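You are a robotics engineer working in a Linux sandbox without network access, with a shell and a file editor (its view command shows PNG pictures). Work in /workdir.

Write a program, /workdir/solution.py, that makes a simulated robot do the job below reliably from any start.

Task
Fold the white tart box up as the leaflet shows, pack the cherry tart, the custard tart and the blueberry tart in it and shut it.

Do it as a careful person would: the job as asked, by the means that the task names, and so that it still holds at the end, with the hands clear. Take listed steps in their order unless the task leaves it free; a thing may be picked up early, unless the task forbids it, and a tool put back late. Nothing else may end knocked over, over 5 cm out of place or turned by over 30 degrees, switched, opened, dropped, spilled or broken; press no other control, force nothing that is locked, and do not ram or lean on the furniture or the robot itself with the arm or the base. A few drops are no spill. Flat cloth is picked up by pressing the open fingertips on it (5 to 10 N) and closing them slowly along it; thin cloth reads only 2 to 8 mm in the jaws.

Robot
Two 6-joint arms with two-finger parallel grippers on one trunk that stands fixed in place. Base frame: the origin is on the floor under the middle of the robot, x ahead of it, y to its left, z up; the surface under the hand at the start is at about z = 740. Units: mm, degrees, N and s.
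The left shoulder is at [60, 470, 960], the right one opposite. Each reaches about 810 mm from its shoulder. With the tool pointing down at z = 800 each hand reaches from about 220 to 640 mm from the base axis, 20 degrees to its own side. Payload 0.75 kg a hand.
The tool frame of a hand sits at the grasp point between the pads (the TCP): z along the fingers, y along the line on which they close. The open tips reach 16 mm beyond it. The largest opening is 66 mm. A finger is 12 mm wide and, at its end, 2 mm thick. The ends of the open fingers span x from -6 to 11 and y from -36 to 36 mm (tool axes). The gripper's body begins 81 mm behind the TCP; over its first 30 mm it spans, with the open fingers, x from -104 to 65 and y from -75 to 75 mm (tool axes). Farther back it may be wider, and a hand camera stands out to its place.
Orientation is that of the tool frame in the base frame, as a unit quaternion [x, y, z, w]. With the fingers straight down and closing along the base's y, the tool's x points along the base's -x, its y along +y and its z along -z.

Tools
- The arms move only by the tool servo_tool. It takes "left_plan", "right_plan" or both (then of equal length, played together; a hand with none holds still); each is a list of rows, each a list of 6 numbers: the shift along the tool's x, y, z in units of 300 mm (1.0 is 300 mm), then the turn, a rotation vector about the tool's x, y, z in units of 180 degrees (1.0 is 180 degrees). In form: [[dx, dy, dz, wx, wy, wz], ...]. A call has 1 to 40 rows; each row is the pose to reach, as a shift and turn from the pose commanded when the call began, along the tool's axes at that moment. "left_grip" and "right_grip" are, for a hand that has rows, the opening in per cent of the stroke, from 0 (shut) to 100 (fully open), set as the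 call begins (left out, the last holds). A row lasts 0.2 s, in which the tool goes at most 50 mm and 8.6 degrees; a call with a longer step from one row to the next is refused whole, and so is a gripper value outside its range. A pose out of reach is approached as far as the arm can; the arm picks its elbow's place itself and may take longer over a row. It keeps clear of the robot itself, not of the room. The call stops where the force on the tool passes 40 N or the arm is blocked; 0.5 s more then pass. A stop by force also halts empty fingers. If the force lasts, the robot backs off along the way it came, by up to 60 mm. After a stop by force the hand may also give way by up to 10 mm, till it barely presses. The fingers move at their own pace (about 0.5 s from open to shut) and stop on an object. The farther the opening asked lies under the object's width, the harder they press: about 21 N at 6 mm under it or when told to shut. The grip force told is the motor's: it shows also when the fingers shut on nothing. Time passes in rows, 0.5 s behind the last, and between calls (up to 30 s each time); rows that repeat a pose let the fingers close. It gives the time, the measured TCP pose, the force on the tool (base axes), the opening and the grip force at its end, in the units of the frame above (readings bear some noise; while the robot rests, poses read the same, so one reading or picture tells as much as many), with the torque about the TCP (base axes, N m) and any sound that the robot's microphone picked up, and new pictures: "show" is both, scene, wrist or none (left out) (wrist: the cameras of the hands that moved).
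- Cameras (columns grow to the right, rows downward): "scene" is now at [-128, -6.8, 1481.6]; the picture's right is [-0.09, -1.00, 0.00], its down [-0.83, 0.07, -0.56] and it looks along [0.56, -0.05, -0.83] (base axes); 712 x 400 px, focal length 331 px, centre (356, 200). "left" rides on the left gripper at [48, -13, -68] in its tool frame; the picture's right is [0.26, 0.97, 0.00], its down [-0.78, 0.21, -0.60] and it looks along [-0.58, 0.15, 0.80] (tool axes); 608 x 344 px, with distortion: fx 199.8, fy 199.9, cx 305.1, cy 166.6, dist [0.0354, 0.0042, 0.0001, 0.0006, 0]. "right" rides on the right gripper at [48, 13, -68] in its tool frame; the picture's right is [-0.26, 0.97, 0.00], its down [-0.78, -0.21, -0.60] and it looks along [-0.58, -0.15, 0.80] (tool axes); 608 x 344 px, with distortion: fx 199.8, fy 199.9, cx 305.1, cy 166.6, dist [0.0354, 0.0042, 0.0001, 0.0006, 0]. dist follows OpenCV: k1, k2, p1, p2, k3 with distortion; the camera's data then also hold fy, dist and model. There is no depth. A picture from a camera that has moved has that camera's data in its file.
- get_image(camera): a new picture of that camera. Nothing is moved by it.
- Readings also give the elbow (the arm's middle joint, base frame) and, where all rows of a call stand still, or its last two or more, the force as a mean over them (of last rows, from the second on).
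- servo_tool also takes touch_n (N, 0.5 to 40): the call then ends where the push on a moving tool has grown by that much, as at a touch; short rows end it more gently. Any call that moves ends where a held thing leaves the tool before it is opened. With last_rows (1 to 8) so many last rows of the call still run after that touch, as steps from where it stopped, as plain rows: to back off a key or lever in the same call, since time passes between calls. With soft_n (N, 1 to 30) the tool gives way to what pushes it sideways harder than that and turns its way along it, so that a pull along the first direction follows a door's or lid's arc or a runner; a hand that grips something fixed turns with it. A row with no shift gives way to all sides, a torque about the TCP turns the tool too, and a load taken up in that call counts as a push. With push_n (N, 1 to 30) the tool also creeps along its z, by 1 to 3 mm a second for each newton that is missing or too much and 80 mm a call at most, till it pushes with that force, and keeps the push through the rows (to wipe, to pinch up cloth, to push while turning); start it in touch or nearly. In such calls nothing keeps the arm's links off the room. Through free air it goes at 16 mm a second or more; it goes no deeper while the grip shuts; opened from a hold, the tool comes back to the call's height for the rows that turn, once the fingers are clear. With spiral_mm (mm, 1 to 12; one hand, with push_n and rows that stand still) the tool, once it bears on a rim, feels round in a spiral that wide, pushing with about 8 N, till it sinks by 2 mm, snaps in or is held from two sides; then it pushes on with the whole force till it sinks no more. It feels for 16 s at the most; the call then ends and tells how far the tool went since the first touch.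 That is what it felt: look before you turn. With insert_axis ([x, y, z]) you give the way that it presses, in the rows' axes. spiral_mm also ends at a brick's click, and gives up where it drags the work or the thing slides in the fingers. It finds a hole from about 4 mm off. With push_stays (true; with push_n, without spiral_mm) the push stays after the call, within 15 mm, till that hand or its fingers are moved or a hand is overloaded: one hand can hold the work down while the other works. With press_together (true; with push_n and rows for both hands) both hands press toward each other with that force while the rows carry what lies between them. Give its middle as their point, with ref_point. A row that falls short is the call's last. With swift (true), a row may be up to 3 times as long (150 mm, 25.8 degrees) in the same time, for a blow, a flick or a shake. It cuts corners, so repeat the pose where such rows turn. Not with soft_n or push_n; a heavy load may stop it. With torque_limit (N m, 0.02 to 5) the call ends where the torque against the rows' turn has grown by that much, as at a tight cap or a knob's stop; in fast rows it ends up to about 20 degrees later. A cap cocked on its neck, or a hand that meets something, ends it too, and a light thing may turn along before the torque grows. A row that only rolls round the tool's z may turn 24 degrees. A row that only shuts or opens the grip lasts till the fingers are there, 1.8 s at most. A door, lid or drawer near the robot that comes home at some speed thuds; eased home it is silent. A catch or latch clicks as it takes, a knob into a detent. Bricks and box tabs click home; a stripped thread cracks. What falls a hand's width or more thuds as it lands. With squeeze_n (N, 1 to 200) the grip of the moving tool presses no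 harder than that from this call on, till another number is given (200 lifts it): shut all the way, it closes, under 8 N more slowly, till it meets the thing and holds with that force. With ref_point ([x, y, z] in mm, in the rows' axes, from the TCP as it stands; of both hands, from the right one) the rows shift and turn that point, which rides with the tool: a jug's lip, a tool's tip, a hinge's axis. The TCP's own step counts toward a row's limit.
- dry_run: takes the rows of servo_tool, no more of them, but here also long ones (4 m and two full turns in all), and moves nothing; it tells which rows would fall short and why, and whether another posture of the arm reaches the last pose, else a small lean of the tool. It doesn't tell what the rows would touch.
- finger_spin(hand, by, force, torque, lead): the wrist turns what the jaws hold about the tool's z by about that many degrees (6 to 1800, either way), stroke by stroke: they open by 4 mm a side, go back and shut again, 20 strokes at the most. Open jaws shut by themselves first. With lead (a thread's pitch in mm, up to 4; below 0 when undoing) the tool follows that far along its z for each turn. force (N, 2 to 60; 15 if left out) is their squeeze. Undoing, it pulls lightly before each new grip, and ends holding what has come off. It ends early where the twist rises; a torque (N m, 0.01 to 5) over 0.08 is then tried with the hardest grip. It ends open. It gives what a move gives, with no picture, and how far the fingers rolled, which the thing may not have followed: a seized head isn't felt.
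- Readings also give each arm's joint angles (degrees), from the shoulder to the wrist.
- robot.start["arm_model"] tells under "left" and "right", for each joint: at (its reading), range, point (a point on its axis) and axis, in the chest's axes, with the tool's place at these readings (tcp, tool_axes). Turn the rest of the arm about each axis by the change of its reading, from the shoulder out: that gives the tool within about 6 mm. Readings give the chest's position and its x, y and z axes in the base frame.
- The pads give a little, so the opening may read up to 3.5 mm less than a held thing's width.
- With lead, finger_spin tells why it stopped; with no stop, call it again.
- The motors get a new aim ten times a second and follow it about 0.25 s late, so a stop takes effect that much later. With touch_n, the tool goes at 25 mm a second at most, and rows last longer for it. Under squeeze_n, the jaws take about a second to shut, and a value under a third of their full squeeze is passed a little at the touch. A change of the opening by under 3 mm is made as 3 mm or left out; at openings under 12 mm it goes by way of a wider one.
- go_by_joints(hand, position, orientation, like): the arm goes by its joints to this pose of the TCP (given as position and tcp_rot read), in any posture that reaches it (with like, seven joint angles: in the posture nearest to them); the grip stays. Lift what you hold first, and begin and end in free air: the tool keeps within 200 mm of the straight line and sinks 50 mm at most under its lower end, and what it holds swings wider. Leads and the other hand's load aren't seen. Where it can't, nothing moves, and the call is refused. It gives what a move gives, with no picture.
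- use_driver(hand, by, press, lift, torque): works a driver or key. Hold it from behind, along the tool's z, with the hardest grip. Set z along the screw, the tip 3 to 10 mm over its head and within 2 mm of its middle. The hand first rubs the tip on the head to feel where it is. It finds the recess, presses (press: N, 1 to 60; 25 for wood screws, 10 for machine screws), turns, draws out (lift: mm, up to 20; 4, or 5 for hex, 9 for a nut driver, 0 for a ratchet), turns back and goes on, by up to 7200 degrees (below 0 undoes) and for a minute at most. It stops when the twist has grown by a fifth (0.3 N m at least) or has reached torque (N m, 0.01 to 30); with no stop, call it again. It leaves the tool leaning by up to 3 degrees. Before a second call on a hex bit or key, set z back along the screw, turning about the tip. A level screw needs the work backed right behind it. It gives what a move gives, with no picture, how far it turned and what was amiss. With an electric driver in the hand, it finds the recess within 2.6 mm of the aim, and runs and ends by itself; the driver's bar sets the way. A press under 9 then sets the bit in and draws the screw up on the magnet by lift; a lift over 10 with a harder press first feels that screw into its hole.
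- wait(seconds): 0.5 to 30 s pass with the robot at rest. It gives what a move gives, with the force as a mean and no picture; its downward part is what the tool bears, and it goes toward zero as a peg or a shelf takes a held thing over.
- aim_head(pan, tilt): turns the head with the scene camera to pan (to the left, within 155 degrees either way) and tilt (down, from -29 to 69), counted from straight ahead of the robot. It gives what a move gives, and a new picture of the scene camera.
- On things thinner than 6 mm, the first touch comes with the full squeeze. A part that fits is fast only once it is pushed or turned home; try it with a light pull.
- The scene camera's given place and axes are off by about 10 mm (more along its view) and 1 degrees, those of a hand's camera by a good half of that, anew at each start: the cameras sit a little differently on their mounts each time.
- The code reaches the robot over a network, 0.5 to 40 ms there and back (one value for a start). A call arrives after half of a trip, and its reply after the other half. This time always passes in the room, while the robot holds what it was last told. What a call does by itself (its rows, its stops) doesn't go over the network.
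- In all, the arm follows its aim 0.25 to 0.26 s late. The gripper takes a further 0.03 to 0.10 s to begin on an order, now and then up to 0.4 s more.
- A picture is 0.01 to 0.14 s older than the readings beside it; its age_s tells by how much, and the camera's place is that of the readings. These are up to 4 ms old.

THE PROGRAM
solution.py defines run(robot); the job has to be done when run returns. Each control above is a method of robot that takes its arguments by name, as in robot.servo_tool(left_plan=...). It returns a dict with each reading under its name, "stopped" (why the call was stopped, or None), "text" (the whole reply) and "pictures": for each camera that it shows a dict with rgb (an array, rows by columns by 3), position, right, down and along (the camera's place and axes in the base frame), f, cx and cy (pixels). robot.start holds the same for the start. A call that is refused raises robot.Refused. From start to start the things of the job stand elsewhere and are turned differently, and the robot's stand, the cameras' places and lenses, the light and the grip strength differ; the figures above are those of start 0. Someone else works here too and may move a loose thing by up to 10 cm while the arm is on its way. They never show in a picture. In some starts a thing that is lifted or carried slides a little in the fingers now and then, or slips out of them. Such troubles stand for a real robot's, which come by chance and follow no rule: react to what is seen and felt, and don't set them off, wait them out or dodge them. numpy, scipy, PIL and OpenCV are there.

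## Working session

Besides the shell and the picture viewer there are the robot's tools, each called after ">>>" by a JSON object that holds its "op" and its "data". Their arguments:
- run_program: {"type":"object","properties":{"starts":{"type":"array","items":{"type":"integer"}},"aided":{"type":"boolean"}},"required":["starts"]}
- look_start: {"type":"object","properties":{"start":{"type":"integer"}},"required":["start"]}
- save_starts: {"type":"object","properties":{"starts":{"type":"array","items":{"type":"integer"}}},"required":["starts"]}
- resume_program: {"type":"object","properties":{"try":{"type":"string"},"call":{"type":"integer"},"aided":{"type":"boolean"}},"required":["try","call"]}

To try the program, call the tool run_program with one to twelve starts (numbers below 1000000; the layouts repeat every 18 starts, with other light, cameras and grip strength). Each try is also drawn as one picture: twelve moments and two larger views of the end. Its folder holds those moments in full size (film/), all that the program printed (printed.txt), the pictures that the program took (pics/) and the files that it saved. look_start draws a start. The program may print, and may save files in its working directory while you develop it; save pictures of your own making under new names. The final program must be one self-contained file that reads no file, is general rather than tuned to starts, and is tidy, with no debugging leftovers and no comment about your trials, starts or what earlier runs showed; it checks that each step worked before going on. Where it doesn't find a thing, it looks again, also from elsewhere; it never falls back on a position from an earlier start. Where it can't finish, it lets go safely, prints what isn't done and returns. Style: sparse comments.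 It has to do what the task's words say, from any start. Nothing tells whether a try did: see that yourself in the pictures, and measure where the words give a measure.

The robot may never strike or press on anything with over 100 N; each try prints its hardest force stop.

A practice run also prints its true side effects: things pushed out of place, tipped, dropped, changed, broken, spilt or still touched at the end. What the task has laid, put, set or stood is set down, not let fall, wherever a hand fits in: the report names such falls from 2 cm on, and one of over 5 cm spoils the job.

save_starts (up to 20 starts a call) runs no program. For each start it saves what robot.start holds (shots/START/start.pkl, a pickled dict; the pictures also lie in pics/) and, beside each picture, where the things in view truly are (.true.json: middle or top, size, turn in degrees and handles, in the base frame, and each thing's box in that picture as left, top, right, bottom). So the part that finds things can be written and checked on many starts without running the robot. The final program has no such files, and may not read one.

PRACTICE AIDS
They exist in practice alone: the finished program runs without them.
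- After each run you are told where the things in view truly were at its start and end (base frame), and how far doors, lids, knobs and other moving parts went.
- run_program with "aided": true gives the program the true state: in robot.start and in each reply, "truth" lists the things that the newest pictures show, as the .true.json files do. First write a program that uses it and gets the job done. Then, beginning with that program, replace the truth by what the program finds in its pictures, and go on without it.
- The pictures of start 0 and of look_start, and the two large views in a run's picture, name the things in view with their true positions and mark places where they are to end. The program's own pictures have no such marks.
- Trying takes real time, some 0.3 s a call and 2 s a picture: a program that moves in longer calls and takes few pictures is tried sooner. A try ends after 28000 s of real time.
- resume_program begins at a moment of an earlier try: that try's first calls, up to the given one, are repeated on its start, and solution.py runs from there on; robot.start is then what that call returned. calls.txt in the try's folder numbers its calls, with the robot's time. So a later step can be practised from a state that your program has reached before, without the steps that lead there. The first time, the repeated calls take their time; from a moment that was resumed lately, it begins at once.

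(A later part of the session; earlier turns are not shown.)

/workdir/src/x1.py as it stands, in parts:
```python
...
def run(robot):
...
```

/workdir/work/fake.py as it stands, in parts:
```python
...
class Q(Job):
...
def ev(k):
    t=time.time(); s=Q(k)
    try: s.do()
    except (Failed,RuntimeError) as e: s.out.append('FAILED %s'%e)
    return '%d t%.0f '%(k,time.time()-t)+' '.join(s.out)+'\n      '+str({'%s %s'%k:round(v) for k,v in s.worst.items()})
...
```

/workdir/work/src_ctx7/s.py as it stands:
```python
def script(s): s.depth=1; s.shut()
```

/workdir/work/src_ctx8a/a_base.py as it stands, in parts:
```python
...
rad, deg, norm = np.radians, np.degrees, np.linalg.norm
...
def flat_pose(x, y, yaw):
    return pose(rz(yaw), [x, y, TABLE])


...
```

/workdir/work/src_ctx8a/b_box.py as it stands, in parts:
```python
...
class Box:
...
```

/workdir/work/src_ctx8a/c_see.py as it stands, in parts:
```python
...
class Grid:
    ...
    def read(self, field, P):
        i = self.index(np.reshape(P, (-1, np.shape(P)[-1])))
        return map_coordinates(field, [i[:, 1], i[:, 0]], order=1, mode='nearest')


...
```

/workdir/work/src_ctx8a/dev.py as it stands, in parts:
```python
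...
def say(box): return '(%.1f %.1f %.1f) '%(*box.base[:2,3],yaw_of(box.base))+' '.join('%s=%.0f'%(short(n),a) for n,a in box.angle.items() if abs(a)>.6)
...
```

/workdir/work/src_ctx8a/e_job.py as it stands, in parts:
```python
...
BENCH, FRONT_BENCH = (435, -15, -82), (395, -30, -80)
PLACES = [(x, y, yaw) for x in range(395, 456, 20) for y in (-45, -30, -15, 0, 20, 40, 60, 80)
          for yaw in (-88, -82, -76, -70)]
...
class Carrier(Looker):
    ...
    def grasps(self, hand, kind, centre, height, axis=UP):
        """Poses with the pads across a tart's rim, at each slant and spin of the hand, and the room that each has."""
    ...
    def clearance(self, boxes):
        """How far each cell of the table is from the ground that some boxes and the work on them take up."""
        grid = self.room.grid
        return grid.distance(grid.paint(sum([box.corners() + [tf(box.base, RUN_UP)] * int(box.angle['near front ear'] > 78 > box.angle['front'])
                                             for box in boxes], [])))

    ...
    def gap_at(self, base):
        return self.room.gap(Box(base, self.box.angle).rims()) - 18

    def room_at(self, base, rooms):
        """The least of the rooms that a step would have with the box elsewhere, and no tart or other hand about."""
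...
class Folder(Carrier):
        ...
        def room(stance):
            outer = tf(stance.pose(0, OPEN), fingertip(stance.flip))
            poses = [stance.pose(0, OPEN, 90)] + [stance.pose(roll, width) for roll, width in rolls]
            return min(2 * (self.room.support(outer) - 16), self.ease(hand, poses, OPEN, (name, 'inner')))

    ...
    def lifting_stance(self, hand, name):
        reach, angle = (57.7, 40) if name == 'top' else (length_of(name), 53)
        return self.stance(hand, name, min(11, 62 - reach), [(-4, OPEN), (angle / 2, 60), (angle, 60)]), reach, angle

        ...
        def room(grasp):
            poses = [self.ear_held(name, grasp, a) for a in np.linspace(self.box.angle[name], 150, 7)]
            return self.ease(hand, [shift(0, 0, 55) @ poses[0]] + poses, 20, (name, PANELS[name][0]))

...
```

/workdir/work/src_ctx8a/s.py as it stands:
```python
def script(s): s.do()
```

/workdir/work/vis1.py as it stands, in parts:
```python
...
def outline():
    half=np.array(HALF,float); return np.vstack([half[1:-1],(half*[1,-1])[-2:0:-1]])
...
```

```bash
cd /workdir; tail -22 runs/066_start21/solution.py | cut -c1-220 | head -20; head -32 runs/062_start34/printed.txt | cut -c1-170; cat work/hd.py
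```

```text
    finally: r.save(); pickle.dump(j.marks,open('marks.pkl','wb')); print('calls',j.n(),'real',round(time.time()-j.t0))
DX=0
def script(s):
    s.depth=1; s.hold('left',-50,30); hand='right'; turn=need(s.curling_turn())
    lead=lambda x,*a: s.at_front(turn,1,x+DX,*a); trail=lambda x,*a: s.at_front(turn,-1,x+DX,*a)
    s.go(hand, s.approach(hand, inv(s.box.base) @ lead(216, 3.5, 45), grip=0), step=15); s.settle(hand)
    s.box.angle.update(front=-5,top=-5,inner=-5)
    for x,z in ((191,3.5),(187,17),(180,32),(167,48),(148,62),(175,40),(185,15),(165,4),(152,3),(142,3),(140,14),(133,28),(122,40),(110,48),(100,51)):
        s.go(hand, lead(x,z,45), step=6, free=False); s.peek('%d,%d'%(x,z))
    s.go(hand, trail(103, 56, 45, 12), grip=12, rows=2, free=False); s.peek('open')
    s.go(hand, trail(101, 53, 45, 28), grip=28, rows=2, free=False); s.peek('open')
    for x, z in ((76, 70), (70, 64), (67, 56), (78, 56), (78, 50)):
        s.go(hand, lead(x, z, 45, 28), step=5, free=False); s.peek('%d,%d'%(x,z))
    s.go(hand, trail(95, 33, 22, 38), grip=38, turn=4, free=False); s.peek('t')
    for x, z, width in ((94, 25, 42), (93, 15, 35), (92, 8, 30), (92, 2, 30), (92, 3, 23), (92, 3, 16), (92, 4, 10)):
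        s.go(hand, trail(x, z, 0, width), grip=width, turn=4, rows=3, free=False); s.peek('%d,%d,%d'%(x,z,width))
    s.go(hand, trail(91, 5, 0, 9), grip=0, rows=3, hold=3, free=False); s.peek('shut')
    for force in (8, 14, 20, 26):
        if s.clicks < 2: s.go(hand, trail(91, 2, 0, 9), press=force, rows=3, hold=2); s.peek('p%d'%force)
STATES.append((b'eJzUvAlATdv7/99cKpVmMmTKnCgJsbakUjSiSGmWSkiSMoQGkjnKHEJICE1ibRWlDCkpak+nedAkSZHfKg3XrXM73/t1/7//b+3P/Zzd2uvZz9rP8zr7vdba+/DjO/nYiquz7AydGMJr67EhtGOHz83RyfPXnrOtu0OoM28Ir72tW2iIrPvWDZu2K6+13+jhqLxhq5vnels
# 28 (363 350 -20) err [-16.3   7.9  -0.1] sh0.79
# 46 (363 350 -20) err [ 5.1 -0.1 -0.3] sh0.88
== 50 fold the far side t85
  NOTE 62 stopped in row 4 (left hand): the force on the tool passed its limit at 43 N 
fold the far side: the left hand was stopped (stopped in row 4 (left hand): the force on the tool passed its limit at 43 N (the readings are from after the stop); the com
# 66 (363 349 -20) fs=0 ffe=0 fbe=0 err [ 4.8 -1.5 -0.6] sh0.89
# 91 (362 345 -20) fs=27 ffe=0 fbe=0 err [ 4.9 -0.9 -0.7] sh0.85 SAW fbe=-9/0
# 95 (362 345 -20) err [ 4.6 -0.9 -0.7] sh0.86 SAW fbe=-8/0
  NOTE 108 stopped in row 4 (left hand): the held thing left the tool
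# 121 (360 345 -19) fs=85 ffe=-8 fbe=-8 err [ 4.2 -1.  -0.7] sh0.57 SAW fs=90/85 SAW fbe=-12/-8
  carry 129 custard right [569.  -8.] -> [ 590. -175.] slants [33, 33]
  tarts off 147 {'ch': array([ 3., -2.]), 'bl': array([ 2., -2.]), 'cu': array([ 3., -5.])}
  carry 150 blueberry left [372.  52.] -> [605. 175.] slants [16, 16]
  tarts off 167 {'ch': array([ 4., -2.]), 'cu': array([ 3., -5.]), 'bl': array([ 4., -2.])}
  carry 170 cherry left [480. 129.] -> [615. 240.] slants [8, 8]
  tarts off 189 {'cu': array([ 3., -5.]), 'bl': array([ 4., -2.]), 'ch': array([ 5., -4.])}
  slide 189 to (435 40 -70)
# 200 (433 41 -70) err [ 2.5 -2.2 -0.4] sh0.76
  sight rejected left 206
  sight rejected left 210
== 239 fold the near side t433
# 266 (435 42 -70) ns=16 nfe=0 nbe=0 err [ 3.2 -0.4 -0.1] sh0.65
# 293 (442 45 -70) ns=45 nfe=0 nbe=0 err [ 3.8 -0.2 -0.4] sh0.75
# 318 (442 46 -71) ns=90 nfe=-31 nbe=-31 err [ 2.7  0.3 -0.4] sh0.77
== 321 raise the inner wall t581
  tarts off 322 {'cu': array([ 4., -2.]), 'bl': array([4., 0.]), 'ch': array([ 5., -1.])}
set the custard tart aside: a hand finds no room for its work
  tarts off 323 {'cu': array([ 4., -2.]), 'bl': array([6., 0.]), 'ch': array([ 5., -1.])}
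set the custard tart aside: a hand finds no room for its work
  tarts off 324 {'cu': array([ 4., -2.]), 'bl': array([6., 0.]), 'ch': array([ 5., -1.])}
set the custard tart aside: a hand finds no room for its work
  tarts off 325 {'cu': array([ 4., -2.]), 'bl': array([6., 0.]), 'ch': array([ 5., -1.])}
import pickle,json,glob,sys,time
for f in ('a_base','b_box','c_see','dev'): exec(compile(open('/workdir/src/%s.py'%f).read(),f,'exec'))
def draw(view,box,crop=None,sc=3,reach=2):
    im=view.lens['rgb'][:,:,::-1].copy(); e=Edges(view,box,reach); off,w=e.nearest(); u=view.project(e.points)
    if crop is None:
        a=np.clip(u.min(0)-15,0,None).astype(int); b=(u.max(0)+15).astype(int); crop=(a[0],a[1],b[0],b[1])
    im=cv2.resize(im[crop[1]:crop[3],crop[0]:crop[2]],None,fx=sc,fy=sc,interpolation=cv2.INTER_CUBIC)
    for p,o,ww,ol in zip(u,off,w,e.outline):
        cv2.circle(im,tuple(np.int32(((p-crop[:2]+.5)*sc-.5)*16)),16,((0,160,0) if ol else (255,0,255)) if ww>0 and abs(o)<1 else (0,0,255),-1,cv2.LINE_AA,4)
    return im
def sheet(ims,n,name='work/a.png'):
    h=max(i.shape[0] for i in ims); w=max(i.shape[1] for i in ims)
    ims=[cv2.copyMakeBorder(i,0,h-i.shape[0],0,w-i.shape[1],0) for i in ims]; ims+=[ims[0]*0]*(-len(ims)%n)
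    cv2.imwrite(name,np.vstack([np.hstack(ims[j:j+n]) for j in range(0,len(ims),n)]))
def shot(k):
    st=pickle.load(open(f'shots/{k}/start.pkl','rb'))
    th=[t for f in glob.glob(f'shots/{k}/pics/*.true.json') for t in json.load(open(f))['things']]
    b=Box(np.eye(4)); T=true_box(th,b); return st,b,T
```

View /workdir/runs/062_start34/film.png

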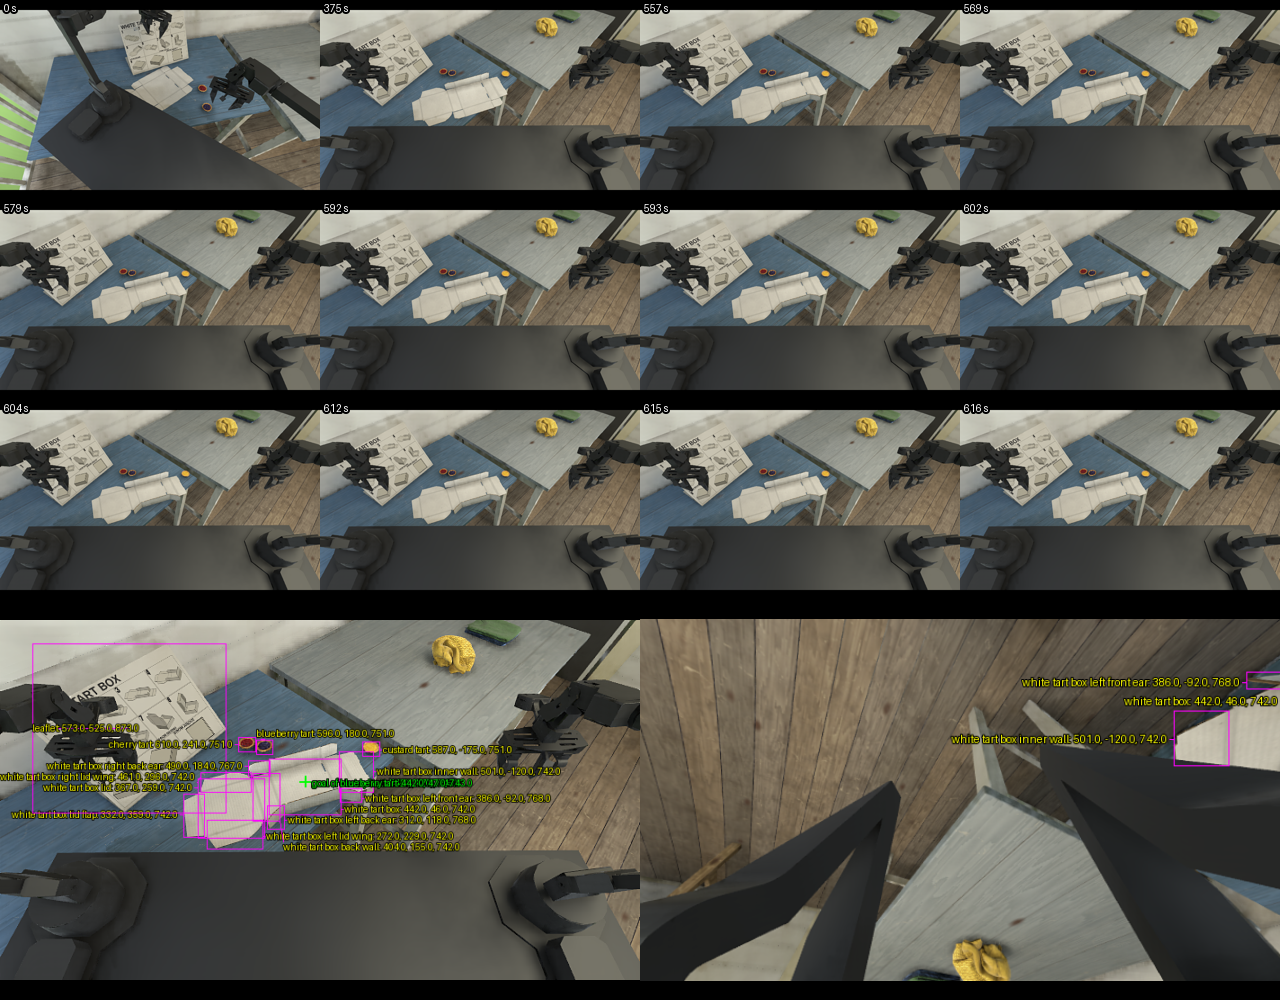

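```bash
cd /workdir; cat > work/st.py <<'E'
import zlib
exec(open('work/fake.py').read().split("def ev(k)")[0])
def load(run,mark):
    M=pickle.load(open('runs/%s/marks.pkl'%run,'rb')); d=pickle.loads(zlib.decompress(M[mark]))
    s=Q(int(run.split('start')[1])%18); s.box=Box(*d['box']); s.tarts=d['tarts']; s.true={k:v.copy() for k,v in s.tarts.items()}
    s.room.outline=d['room'][0]; s.room.edge,s.room.obstacle=map(np.float32,d['room'][1:]); s.room.lean=d['lean']; s.__dict__.update(d['more'])
    return s
E
cat > work/h1.py <<'E'
exec(open('work/st.py').read())
s=load('062_start34',321); print(say(s.box),s.tarts); print(s.room.outline.round())
rooms=lambda: [s.lifting_stance('right','top')[0][1]]
print('here',s.room_at(s.box.base,rooms))
for p in sorted(PLACES,key=lambda p: norm(np.subtract(p,BENCH)*[1,1,3]))[:200]:
    b=flat_pose(*p)
    if s.gap_at(b)>0:
        r=s.room_at(b,rooms)
        if r>-8: print(p,round(r),round(s.gap_at(b)),[round(float(s.room.grid.read(s.clearance([Box(b,s.box.angle)]),c)[0])) for c in s.tarts.values()])
print([round(r) for _,r in s.grasps('right','custard',s.tarts['custard'],13)])
print('now',[round(float(s.room.grid.read(s.clearance([s.box]),c)[0])) for c in s.tarts.values()])
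E
OMP_NUM_THREADS=1 python3 work/h1.py
```

```text
(445.1 46.4 -71.0) ns=92 nfe=-33 nbe=-31 fs=84 ffe=-7 fbe=-8 {'custard': array([ 590., -180.]), 'blueberry': array([600. , 177.5]), 'cherry': array([615. , 237.5])}
[[1065.  265.]
 [1055.  280.]
 [ 535.  815.]
 [ 500.  850.]
 [ 240.  850.]
 [ 240.   65.]
 [ 295.    5.]
 [ 405. -110.]
 [ 535. -240.]
 [ 555. -250.]
 [ 565. -250.]
 [ 575. -245.]
 [ 740.  -85.]
 [ 945.  115.]
 [ 950.  120.]
 [1040.  215.]
 [1065.  245.]]
here -13.203780900283846
(435, -30, -76) 4 138 [33, 91, 113]
(435, 0, -76) 2 115 [31, 97, 107]
(415, -15, -76) -1 138 [50, 114, 130]
(455, -15, -76) 0 116 [10, 74, 90]
(415, 0, -76) -7 127 [51, 117, 127]
(435, -15, -70) 2 147 [16, 120, 133]
(435, -30, -70) 4 157 [16, 117, 136]
(435, 0, -70) 1 136 [25, 123, 130]
(455, -45, -76) 0 140 [16, 70, 97]
(415, -15, -70) 3 156 [36, 140, 153]
(455, -15, -70) -1 133 [-5, 100, 113]
(415, -30, -70) 10 170 [36, 137, 156]
(415, 0, -70) 13 142 [40, 142, 150]
(455, -30, -70) 6 145 [-5, 97, 116]
(455, 0, -70) 6 122 [14, 103, 110]
(415, 20, -76) -2 110 [55, 122, 125]
(455, 20, -76) -8 87 [27, 85, 85]
(395, 0, -76) -8 138 [71, 137, 147]
(435, -45, -70) 8 169 [21, 115, 139]
(435, 20, -70) 6 117 [40, 118, 130]
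(415, -45, -70) -1 182 [40, 135, 159]
(455, -45, -70) 6 156 [5, 95, 119]
(395, -15, -70) 11 166 [56, 160, 173]
(415, 20, -70) 1 126 [53, 136, 150]
(455, 20, -70) -4 108 [32, 98, 110]
(395, -30, -70) -7 178 [56, 157, 176]
(395, 0, -70) 4 153 [59, 162, 170]
(395, 20, -70) 9 135 [68, 155, 170]
(415, 40, -70) 2 109 [68, 129, 154]
(395, 40, -76) -8 105 [83, 142, 148]
(395, 40, -70) 1 119 [81, 147, 174]
(395, 60, -70) -5 104 [96, 141, 175]
[6, 10, 33, 28, 50, 47, 10, 25, 21, 4]
now [58, 100, 120]
```

```bash
cd /workdir; grep -h -i -E "moved|seemed|slipped|missed|FAILED" runs/06[02]*/printed.txt runs/059*/printed.txt | cut -c1-150 | sort | uniq -c; for k in 19 21 31; do echo ---- $k; grep -v "^  tarts off" runs/062_start$k/printed.txt | cut -c1-130 | head -75; done
```

```text
      2 FAILED could not lock the front wall
      1 FAILED could not pack the blueberry tart
      1 FAILED could not raise the inner wall
      1 FAILED the left hand was stopped (out of reach)
      2 _pickle.PicklingError: Can't pickle <class '<run_path>.Hidden'>: import of module '<run_path>' failed
---- 19
  sight rejected left 21
# 28 (388 39 -96) err [ 10.8 -12.1   0.7] sh0.92
# 49 (388 39 -96) err [-1.3  3.5  0.7] sh0.95
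# 52 (388 39 -96) err [-5.2  2.   0. ] sh0.94
== 53 fold the far side t98
# 79 (383 41 -96) fs=28 ffe=0 fbe=0 err [-4.4  1.8 -0. ] sh0.91 SAW fbe=-6/0
# 83 (383 41 -96) err [-4.4  1.8 -0. ] sh0.92 SAW fbe=-5/0
  NOTE 99 stopped in row 4 (left hand): the force on the tool passed its limit at 40 N 
fold the far side: the left hand was stopped (stopped in row 4 (left hand): the force on the tool passed its limit at 40 N (the re
# 103 (376 40 -96) fs=28 ffe=0 fbe=0 err [-5.1  2.1 -0.2] sh0.91
# 127 (376 40 -96) fs=92 ffe=-35 fbe=-35 err [-4.6  1.7 -0.1] sh0.84
  slide 131 to (435 0 -76)
== 185 fold the near side t346
  NOTE 204 stopped in row 4 (left hand): the held thing left the tool
# 214 (440 3 -77) ns=22 nfe=0 nbe=0 err [-3.9  1.8  0. ] sh0.91
# 239 (443 5 -78) ns=42 nfe=0 nbe=0 err [-4.   1.4  0.1] sh0.90
# 265 (443 6 -78) ns=88 nfe=-23 nbe=-18 err [-4.2  1.2  0.2] sh0.88
== 268 raise the inner wall t480
  NOTE 288 stopped in row 2 (right hand): the held thing left the tool
# 294 (442 11 -78) inn=19 err [-4.8  2.3 -0.1] sh0.92
== 297 fold the far front ear t524
  slide 298 to (395 -30 -82)
# 334 (402 -33 -83) ffe=87 err [-4.3  2.6 -0. ] sh0.90
== 335 fold the near front ear t614
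# 350 (402 -33 -83) nfe=87 err [-4.7  2.  -0.2] sh0.89
== 357 lock the front wall t679
  carry 360 blueberry right [ 497. -365.] -> [ 530. -365.] slants [8, 8]
  carry 381 cherry right [ 396. -335.] -> [ 360. -340.] slants [8, 8]
# 411 (400 -31 -83) err [-3.3  3.4  0. ] sh0.84
  NOTE 430 stopped in row 4 (right hand): the held thing left the tool
  NOTE 436 stopped in row 3 (right hand): the held thing left the tool
  NOTE 441 heard: click, click
# 445 (398 -30 -84) fro=90 top=80 inn=99 ns=90 nfe=90 fs=90 ffe=90 err [-4.3  3.2  0. ] sh0.88
== 452 fold the far back ear t839
  slide 453 to (435 0 -82)
# 494 (439 -1 -83) fbe=87 err [-4.6  2.  -0.1] sh0.87
== 495 fold the near back ear t934
# 510 (439 -0 -83) nbe=87 err [-4.2  1.5 -0. ] sh0.85
== 517 fold the far wing t1002
  NOTE 536 stopped in row 2 (left hand): the held thing left the tool
# 544 (432 -2 -83) fw=25 err [-4.1  1.5 -0. ] sh0.72
# 571 (432 -2 -83) fw=90 err [-4.2  1.6  0.1] sh0.76
== 572 fold the near wing t1099
# 597 (432 -2 -83) nw=37 err [-4.   1.5  0.1] sh0.77
# 622 (431 -2 -83) nw=93 err [-4.4  1.4  0.1] sh0.81
== 623 fold the flap t1179
  NOTE 644 stopped in row 2 (left hand): the held thing left the tool
# 652 (437 -11 -82) fla=34 err [-4.2  1.7 -0. ] sh0.89
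# 677 (437 -11 -81) fla=62 err [-3.8  1.5 -0.1] sh0.90
== 680 raise the back wall t1260
# 692 (437 -11 -82) err [-3.2  1.8  0. ] sh0.69 SAW nw=98/93
# 702 (439 -10 -82) bac=16 err [-5.3  1.3  0.2] sh0.63 SAW nw=97/90
# 706 (439 -10 -82) err [-4.5  2.4  0.1] sh0.76 SAW nw=95/90
# 717 (439 -10 -83) bac=38 err [-5.4  2.1 -0.2] sh0.69 SAW nbe=91/87
== 724 pack t1367
  carry 728 cherry right [ 357. -342.] -> [403.  27.] slants [24, 24]
  carry 751 custard right [ 271. -264.] -> [411. -45.] slants [8, 8]
  carry 774 blueberry right [ 530. -362.] -> [461.  -7.] slants [16, 16]
== 794 shut the lid t1470
# 806 (438 -11 -83) err [-4.7  0.4  0.1] sh0.75
# 814 (437 -14 -83) lid=55 fla=62 err [-4.3  3.  -0. ] sh0.69
    817 tipped d(3 4 0.0) fw=90 l F[-1. -0.  0.] m[-4.  5.  0.] w54/0 r F[-1. -1.  1.] m[-0. -0.  0.] w40/0
    827 tucked d(2 5 0.4) fw=90 l F[ 0. -0.  0.] m[-1.  2.  1.] w54/0 r F[-2.  3.  1.] m[-2.  1.  2.] w56/0
# 828 (438 -12 -82) lid=86 fla=91 err [-4.9  2.1 -0.2] sh0.66
# 842 (437 -12 -83) bac=88 lid=86 fla=85 nw=90 fw=90 err [-4.9  1.  -0.3] sh0.90
Traceback (most recent call last):
  File "solution.py", line 2044, in run
    finally: r.save(); pickle.dump(j.marks,open('marks.pkl','wb')); print('calls',j.n(),'real',round(time.time()-j.t0))
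             ~~~~~~^^
  File "solution.py", line 1965, in save
    def save(s): pickle.dump(s.log,open('log.pkl','wb'))
---- 21
# 28 (462 34 -107) err [-17.3   1.7   0. ] sh0.89
  sight rejected right 35
  sight rejected right 45
# 48 (462 34 -107) err [-1.   0.9 -0.3] sh0.89
== 52 fold the far side t100
  drag 53 to (381 93 -107)
# 96 (389 90 -107) fs=31 ffe=0 fbe=0 err [-1.2 -0.7  0.1] sh0.89
# 125 (388 90 -107) fs=82 ffe=1 fbe=1 err [-0.9 -0.7 -0.1] sh0.89
# 149 (388 92 -107) fs=93 ffe=-37 fbe=-37 err [-0.6 -0.5 -0. ] sh0.79 SAW fs=89/93
  slide 153 to (435 0 -76)
== 204 fold the near side t401
# 230 (437 4 -76) ns=32 nfe=0 nbe=0 err [-0.   0.5 -0. ] sh0.89
# 258 (436 5 -76) ns=86 nfe=-11 nbe=-11 err [-0.8 -0.7 -0.1] sh0.82
== 261 raise the inner wall t503
# 288 (435 5 -76) inn=3 err [-0.6 -0.9 -0.1] sh0.84
# 315 (434 8 -77) inn=22 err [-1.  -0.9  0.1] sh0.83
== 319 fold the far front ear t604
  slide 320 to (395 -30 -82)
# 331 (398 -30 -82) err [-2.  -0.8 -0.2] sh0.73
# 354 (399 -31 -82) ffe=87 err [ 0.  -0.8  0. ] sh0.87
== 355 fold the near front ear t690
# 368 (400 -31 -82) nfe=86 err [ 0.4 -0.7  0. ] sh0.85
== 375 lock the front wall t751
# 384 (399 -30 -82) err [-0.5 -2.1 -0. ] sh0.84
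  NOTE 402 stopped in row 4 (right hand): the held thing left the tool
  NOTE 407 stopped in row 5 (right hand): the held thing left the tool
# 420 (401 -30 -82) fro=90 top=77 inn=102 ns=89 nfe=90 fs=90 ffe=90 err [-0.6 -1.6  0.1] sh0.87 SAW top=82/77
== 427 press the tabs home t859
  NOTE 436 heard: click, click
== 442 fold the far back ear t877
# 454 (400 -30 -82) err [-0.   0.1  0. ] sh0.68
# 466 (402 -30 -82) fbe=88 err [-0.4 -0.2 -0. ] sh0.86
== 467 fold the near back ear t938
# 481 (402 -30 -82) nbe=87 err [-0.5  0.2 -0.2] sh0.80
== 488 fold the far wing t1000
  NOTE 506 stopped in row 2 (left hand): the held thing left the tool
# 514 (395 -31 -82) fw=24 err [-0.9  0.4  0.1] sh0.69
# 539 (390 -33 -80) fw=41 err [-0.7 -0.3  0. ] sh0.72
# 564 (389 -33 -80) fw=94 err [-0.6 -0.1 -0.1] sh0.67
== 565 fold the near wing t1134
  slide 568 to (435 -15 -82)
# 610 (437 -15 -81) nw=1 err [-0.8 -0.2 -0.1] sh0.89
# 639 (440 -15 -82) nw=28 err [-0.6 -0.1 -0.1] sh0.91 SAW nbe=90/86
# 643 (440 -15 -82) err [-0.7 -0.4 -0.1] sh0.89 SAW nbe=90/86
# 667 (439 -16 -82) nw=91 err [-1.  -0.7  0.1] sh0.80 SAW nbe=90/86
== 668 fold the flap t1287
# 671 (439 -16 -82) err [-0.3 -0.6  0.1] sh0.90 SAW nbe=91/86
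  NOTE 688 stopped in row 2 (left hand): the held thing left the tool
# 696 (441 -22 -82) fla=38 err [-0.6 -1.  -0.1] sh0.92 SAW nbe=90/86
# 700 (441 -22 -82) err [-0.7 -1.1 -0.1] sh0.92 SAW nbe=90/86
# 721 (441 -22 -81) fla=63 err [-0.6 -0.5 -0.2] sh0.89
== 724 raise the back wall t1365
# 727 (441 -22 -81) err [-0.7 -1.6  0. ] sh0.88 SAW nw=95/91
# 736 (442 -22 -81) err [-0.6 -0.4 -0.1] sh0.71 SAW nw=98/91
# 747 (442 -21 -82) bac=18 err [-0.3 -0.9  0. ] sh0.69 SAW nw=96/90
# 764 (443 -21 -82) bac=38 err [-1.8 -0.2 -0.1] sh0.70
== 771 pack t1474
  carry 775 cherry right [ 266. -275.] -> [410.  13.] slants [24, 24]
  carry 793 custard right [ 370. -310.] -> [419. -58.] slants [8, 8]
  carry 817 custard right [419. -57.] -> [ 435. -165.] slants [8, 8]
  carry 839 custard right [ 435. -168.] -> [418. -59.] slants [8, 8]
  carry 862 blueberry right [ 548. -370.] -> [468. -20.] slants [16, 16]
  carry 886 blueberry right [465. -20.] -> [ 505. -155.] slants [8, 8]
  carry 910 blueberry right [ 506. -155.] -> [468. -20.] slants [16, 16]
  carry 935 blueberry right [471. -20.] -> [ 505. -155.] slants [16, 16]
  carry 958 blueberry right [ 504. -160.] -> [467. -20.] slants [16, 16]
  carry 984 blueberry right [466. -20.] -> [ 505. -155.] slants [8, 8]
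  carry 1006 blueberry right [ 506. -154.] -> [468. -20.] slants [16, 16]
  carry 1031 blueberry right [466. -20.] -> [ 505. -155.] slants [8, 8]
  carry 1051 blueberry right [ 507. -152.] -> [468. -20.] slants [16, 16]
  carry 1071 blueberry right [470. -18.] -> [ 505. -155.] slants [16, 16]
FAILED could not pack the blueberry tart
calls 1090 real 1969
---- 31
  sight rejected left 11
# 28 (418 60 -65) err [ 0.7  9.6 -0.7] sh0.54
  sight rejected left 32
# 49 (418 60 -65) err [ 1.4  8.5 -0.6] sh0.54
# 70 (418 60 -65) err [ 3.4  1.  -0.4] sh0.96
# 73 (418 60 -65) err [ 0.1 -2.8 -0.7] sh0.95
== 74 fold the far side t150
# 98 (418 59 -65) fs=6 ffe=-0 fbe=0 err [-0.3 -2.6 -0.6] sh0.93 SAW fbe=-4/0
# 124 (416 59 -64) fs=36 ffe=-0 fbe=0 err [-0.5 -2.6 -0.6] sh0.93 SAW fbe=-15/0
# 128 (416 59 -64) err [-0.4 -2.7 -0.7] sh0.91 SAW fbe=-15/0
# 151 (416 59 -64) fs=86 ffe=-11 fbe=-11 err [ 1.  -2.  -0.6] sh0.66 SAW fs=93/86
== 192 fold the near side t362
# 219 (417 62 -64) ns=18 nfe=0 nbe=0 err [ 0.9 -2.6 -0.6] sh0.90
# 244 (418 62 -64) ns=46 nfe=0 nbe=0 err [ 0.4 -2.7 -0.9] sh0.87
# 269 (419 63 -65) ns=91 nfe=-34 nbe=-34 err [ 0.4 -2.7 -0.7] sh0.80
== 272 raise the inner wall t497
  carry 276 cherry right [ 376. -218.] -> [ 300. -245.] slants [8, 8]
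  slide 290 to (435 -15 -82)
# 327 (438 -11 -82) inn=0 err [-0.1 -2.9 -0.6] sh0.83
  NOTE 348 stopped in row 2 (right hand): the held thing left the tool
# 354 (439 -5 -82) inn=19 err [-0.3 -2.6 -0.5] sh0.86
== 361 fold the far front ear t645
  slide 362 to (395 -30 -82)
# 403 (402 -28 -81) ffe=87 err [ 0.1 -2.8 -0.5] sh0.87
== 404 fold the near front ear t732
# 419 (402 -28 -81) nfe=88 err [ 0.1 -2.8 -0.5] sh0.85
== 426 lock the front wall t802
  NOTE 460 stopped in row 5 (right hand): the held thing left the tool
  NOTE 463 stopped in row 2 (right hand): the held thing left the tool
  NOTE 469 heard: click, click
# 473 (402 -27 -81) fro=90 top=80 inn=99 ns=90 nfe=90 fs=89 ffe=90 err [ 0.3 -3.3 -0.7] sh0.80
== 480 fold the far back ear t918
# 503 (402 -25 -82) fbe=87 err [-0.8 -2.8 -0.5] sh0.86
== 504 fold the near back ear t982
# 517 (402 -25 -81) nbe=87 err [-1.2 -2.1 -0.9] sh0.77 SAW nbe=80/87
== 524 fold the far wing t1053
# 527 (402 -25 -81) err [-0.7 -2.  -0.6] sh0.74 SAW nbe=81/87
# 549 (398 -26 -80) fw=29 err [-0.7 -1.8 -0.6] sh0.73 SAW nbe=82/87
# 553 (398 -26 -80) err [-1.1 -1.7 -0.6] sh0.72 SAW nbe=82/87
# 576 (397 -26 -80) fw=92 err [-0.5 -1.6 -0.8] sh0.71
== 577 fold the near wing t1150
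  slide 580 to (435 -15 -82)
# 583 (397 -26 -80) err [-0.5 -3.3 -0.6] sh0.83
  NOTE 611 stopped in row 2 (left hand): the held thing left the tool
# 619 (434 -11 -83) nw=33 err [-0.4 -2.8 -1. ] sh0.90
# 645 (433 -10 -83) nw=93 err [-0.8 -3.7 -0.9] sh0.70
== 646 fold the flap t1268
# 671 (435 -10 -83) fla=38 err [ 0.5 -2.8 -0.9] sh0.86
# 696 (434 -9 -83) fla=62 err [ 0.1 -3.3 -0.5] sh0.88
== 699 raise the back wall t1347
# 721 (435 -10 -83) bac=18 err [-0.1 -3.7 -0.8] sh0.66 SAW nw=95/90
# 737 (435 -10 -83) bac=38 err [-1.4 -3.8 -1.3] sh0.61
== 744 pack t1456
  carry 748 cherry right [ 298. -245.] -> [404.  22.] slants [16, 16]
  carry 771 custard right [ 377. -320.] -> [409. -51.] slants [8, 8]
  carry 794 blueberry right [ 602. -283.] -> [459. -14.] slants [16, 16]
== 813 shut the lid t1567
# 830 (432 -12 -84) lid=57 fla=62 err [-0.2 -2.9 -0.4] sh0.65
    833 tipped d(-3 1 0.4) fw=92 l F[-0.  2.  1.] m[-3.  6.  1.] w54/0 r F[-0. -1. -0.] m[ 1. -2.  1.] w40/0
    844 tucked d(-3 1 0.9) fw=92 l F[-0.  0. -0.] m[-1.  1.  1.] w54/0 r F[-0. -2.  0.] m[-3.  1.  3.] w56/0
# 845 (432 -12 -83) lid=85 fla=92 err [ 0.1 -2.4 -1.1] sh0.61
# 859 (432 -11 -83) bac=88 lid=85 fla=85 nw=90 fw=92 err [-0.8 -4.5 -1.3] sh0.87
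Traceback (most recent call last):
  File "solution.py", line 2044, in run
    finally: r.save(); pickle.dump(j.marks,open('marks.pkl','wb')); print('calls',j.n(),'real',round(time.time()-j.t0))
             ~~~~~~^^
  File "solution.py", line 1965, in save
    def save(s): pickle.dump(s.log,open('log.pkl','wb'))
                 ~~~~~~~~~~~^^^^^^^^^^^^^^^^^^^^^^^^^^^^
_pickle.PicklingError: Can't pickle <class '<run_path>.Hidden'>: import of module '<run_path>' failed
```

```bash
cd /workdir; cat > work/h2.py <<'E'
import pickle,sys,glob,re
import numpy as np
for run in ['060_start2','060_start7','060_start8','062_start21','062_start27','062_start33']:
    try: L=pickle.load(open('runs/%s/log.pkl'%run,'rb'))
    except Exception as e: print(run,'no log'); continue
    for i,e in enumerate(L):
        if e.get('call')=='wait' and abs(e['clock']-L[i-1].get('clock',0)-3)<.9:
            h='right' if e['right_finger_force']>3 and e['right_gripper_width']>20 else 'left'
            nx=next((x for x in L[i:] if 'true' in x),None)
            if h=='right' or nx and nx.get('guesses') and 'inner' in nx['guesses'][0][0]:
                print(run,i,[round(x['right_gripper_width'],1) for x in L[i-7:i+1] if 'right_gripper_width' in x],round(e['right_finger_force'],1),{k:round(nx['true'][1][k]) for k in ('front','top','inner')})
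E
python3 work/h2.py
```

```text
060_start2 310 [65.2, 65.9, 64.4, 64.3, 63.6, 62.3, 59.8, 58.7] 9.3 {'front': 0, 'top': 0, 'inner': 18}
060_start7 378 [66.0, 66.0, 61.7, 61.7, 61.1, 59.7, 57.4, 57.1] 8.9 {'front': 0, 'top': 0, 'inner': 20}
060_start8 269 [65.7, 66.0, 60.0, 59.7, 59.1, 57.9, 55.8, 55.2] 9.0 {'front': 0, 'top': 0, 'inner': 19}
062_start21 280 [65.9, 65.9, 65.9, 64.3, 64.3, 63.5, 46.2, 45.9] 0.1 {'front': 0, 'top': 0, 'inner': 3}
062_start21 308 [65.9, 65.9, 62.4, 61.3, 60.2, 58.6, 54.3, 53.7] 9.9 {'front': 0, 'top': 0, 'inner': 22}
062_start27 269 [65.5, 65.5, 62.7, 62.5, 61.6, 60.3, 58.0, 57.4] 9.2 {'front': 0, 'top': 0, 'inner': 21}
062_start27 296 [65.5, 65.5, 64.3, 61.2, 58.6, 55.4, 45.8, 46.4] 0.0 {'front': 0, 'top': 1, 'inner': 41}
062_start33 381 [65.1, 65.6, 63.2, 63.2, 62.4, 61.3, 57.8, 57.0] 9.1 {'front': 0, 'top': 0, 'inner': 18}
062_start33 408 [65.6, 65.6, 65.9, 59.9, 59.7, 57.5, 49.4, 48.3] 0.0 {'front': 0, 'top': 1, 'inner': 33}
```

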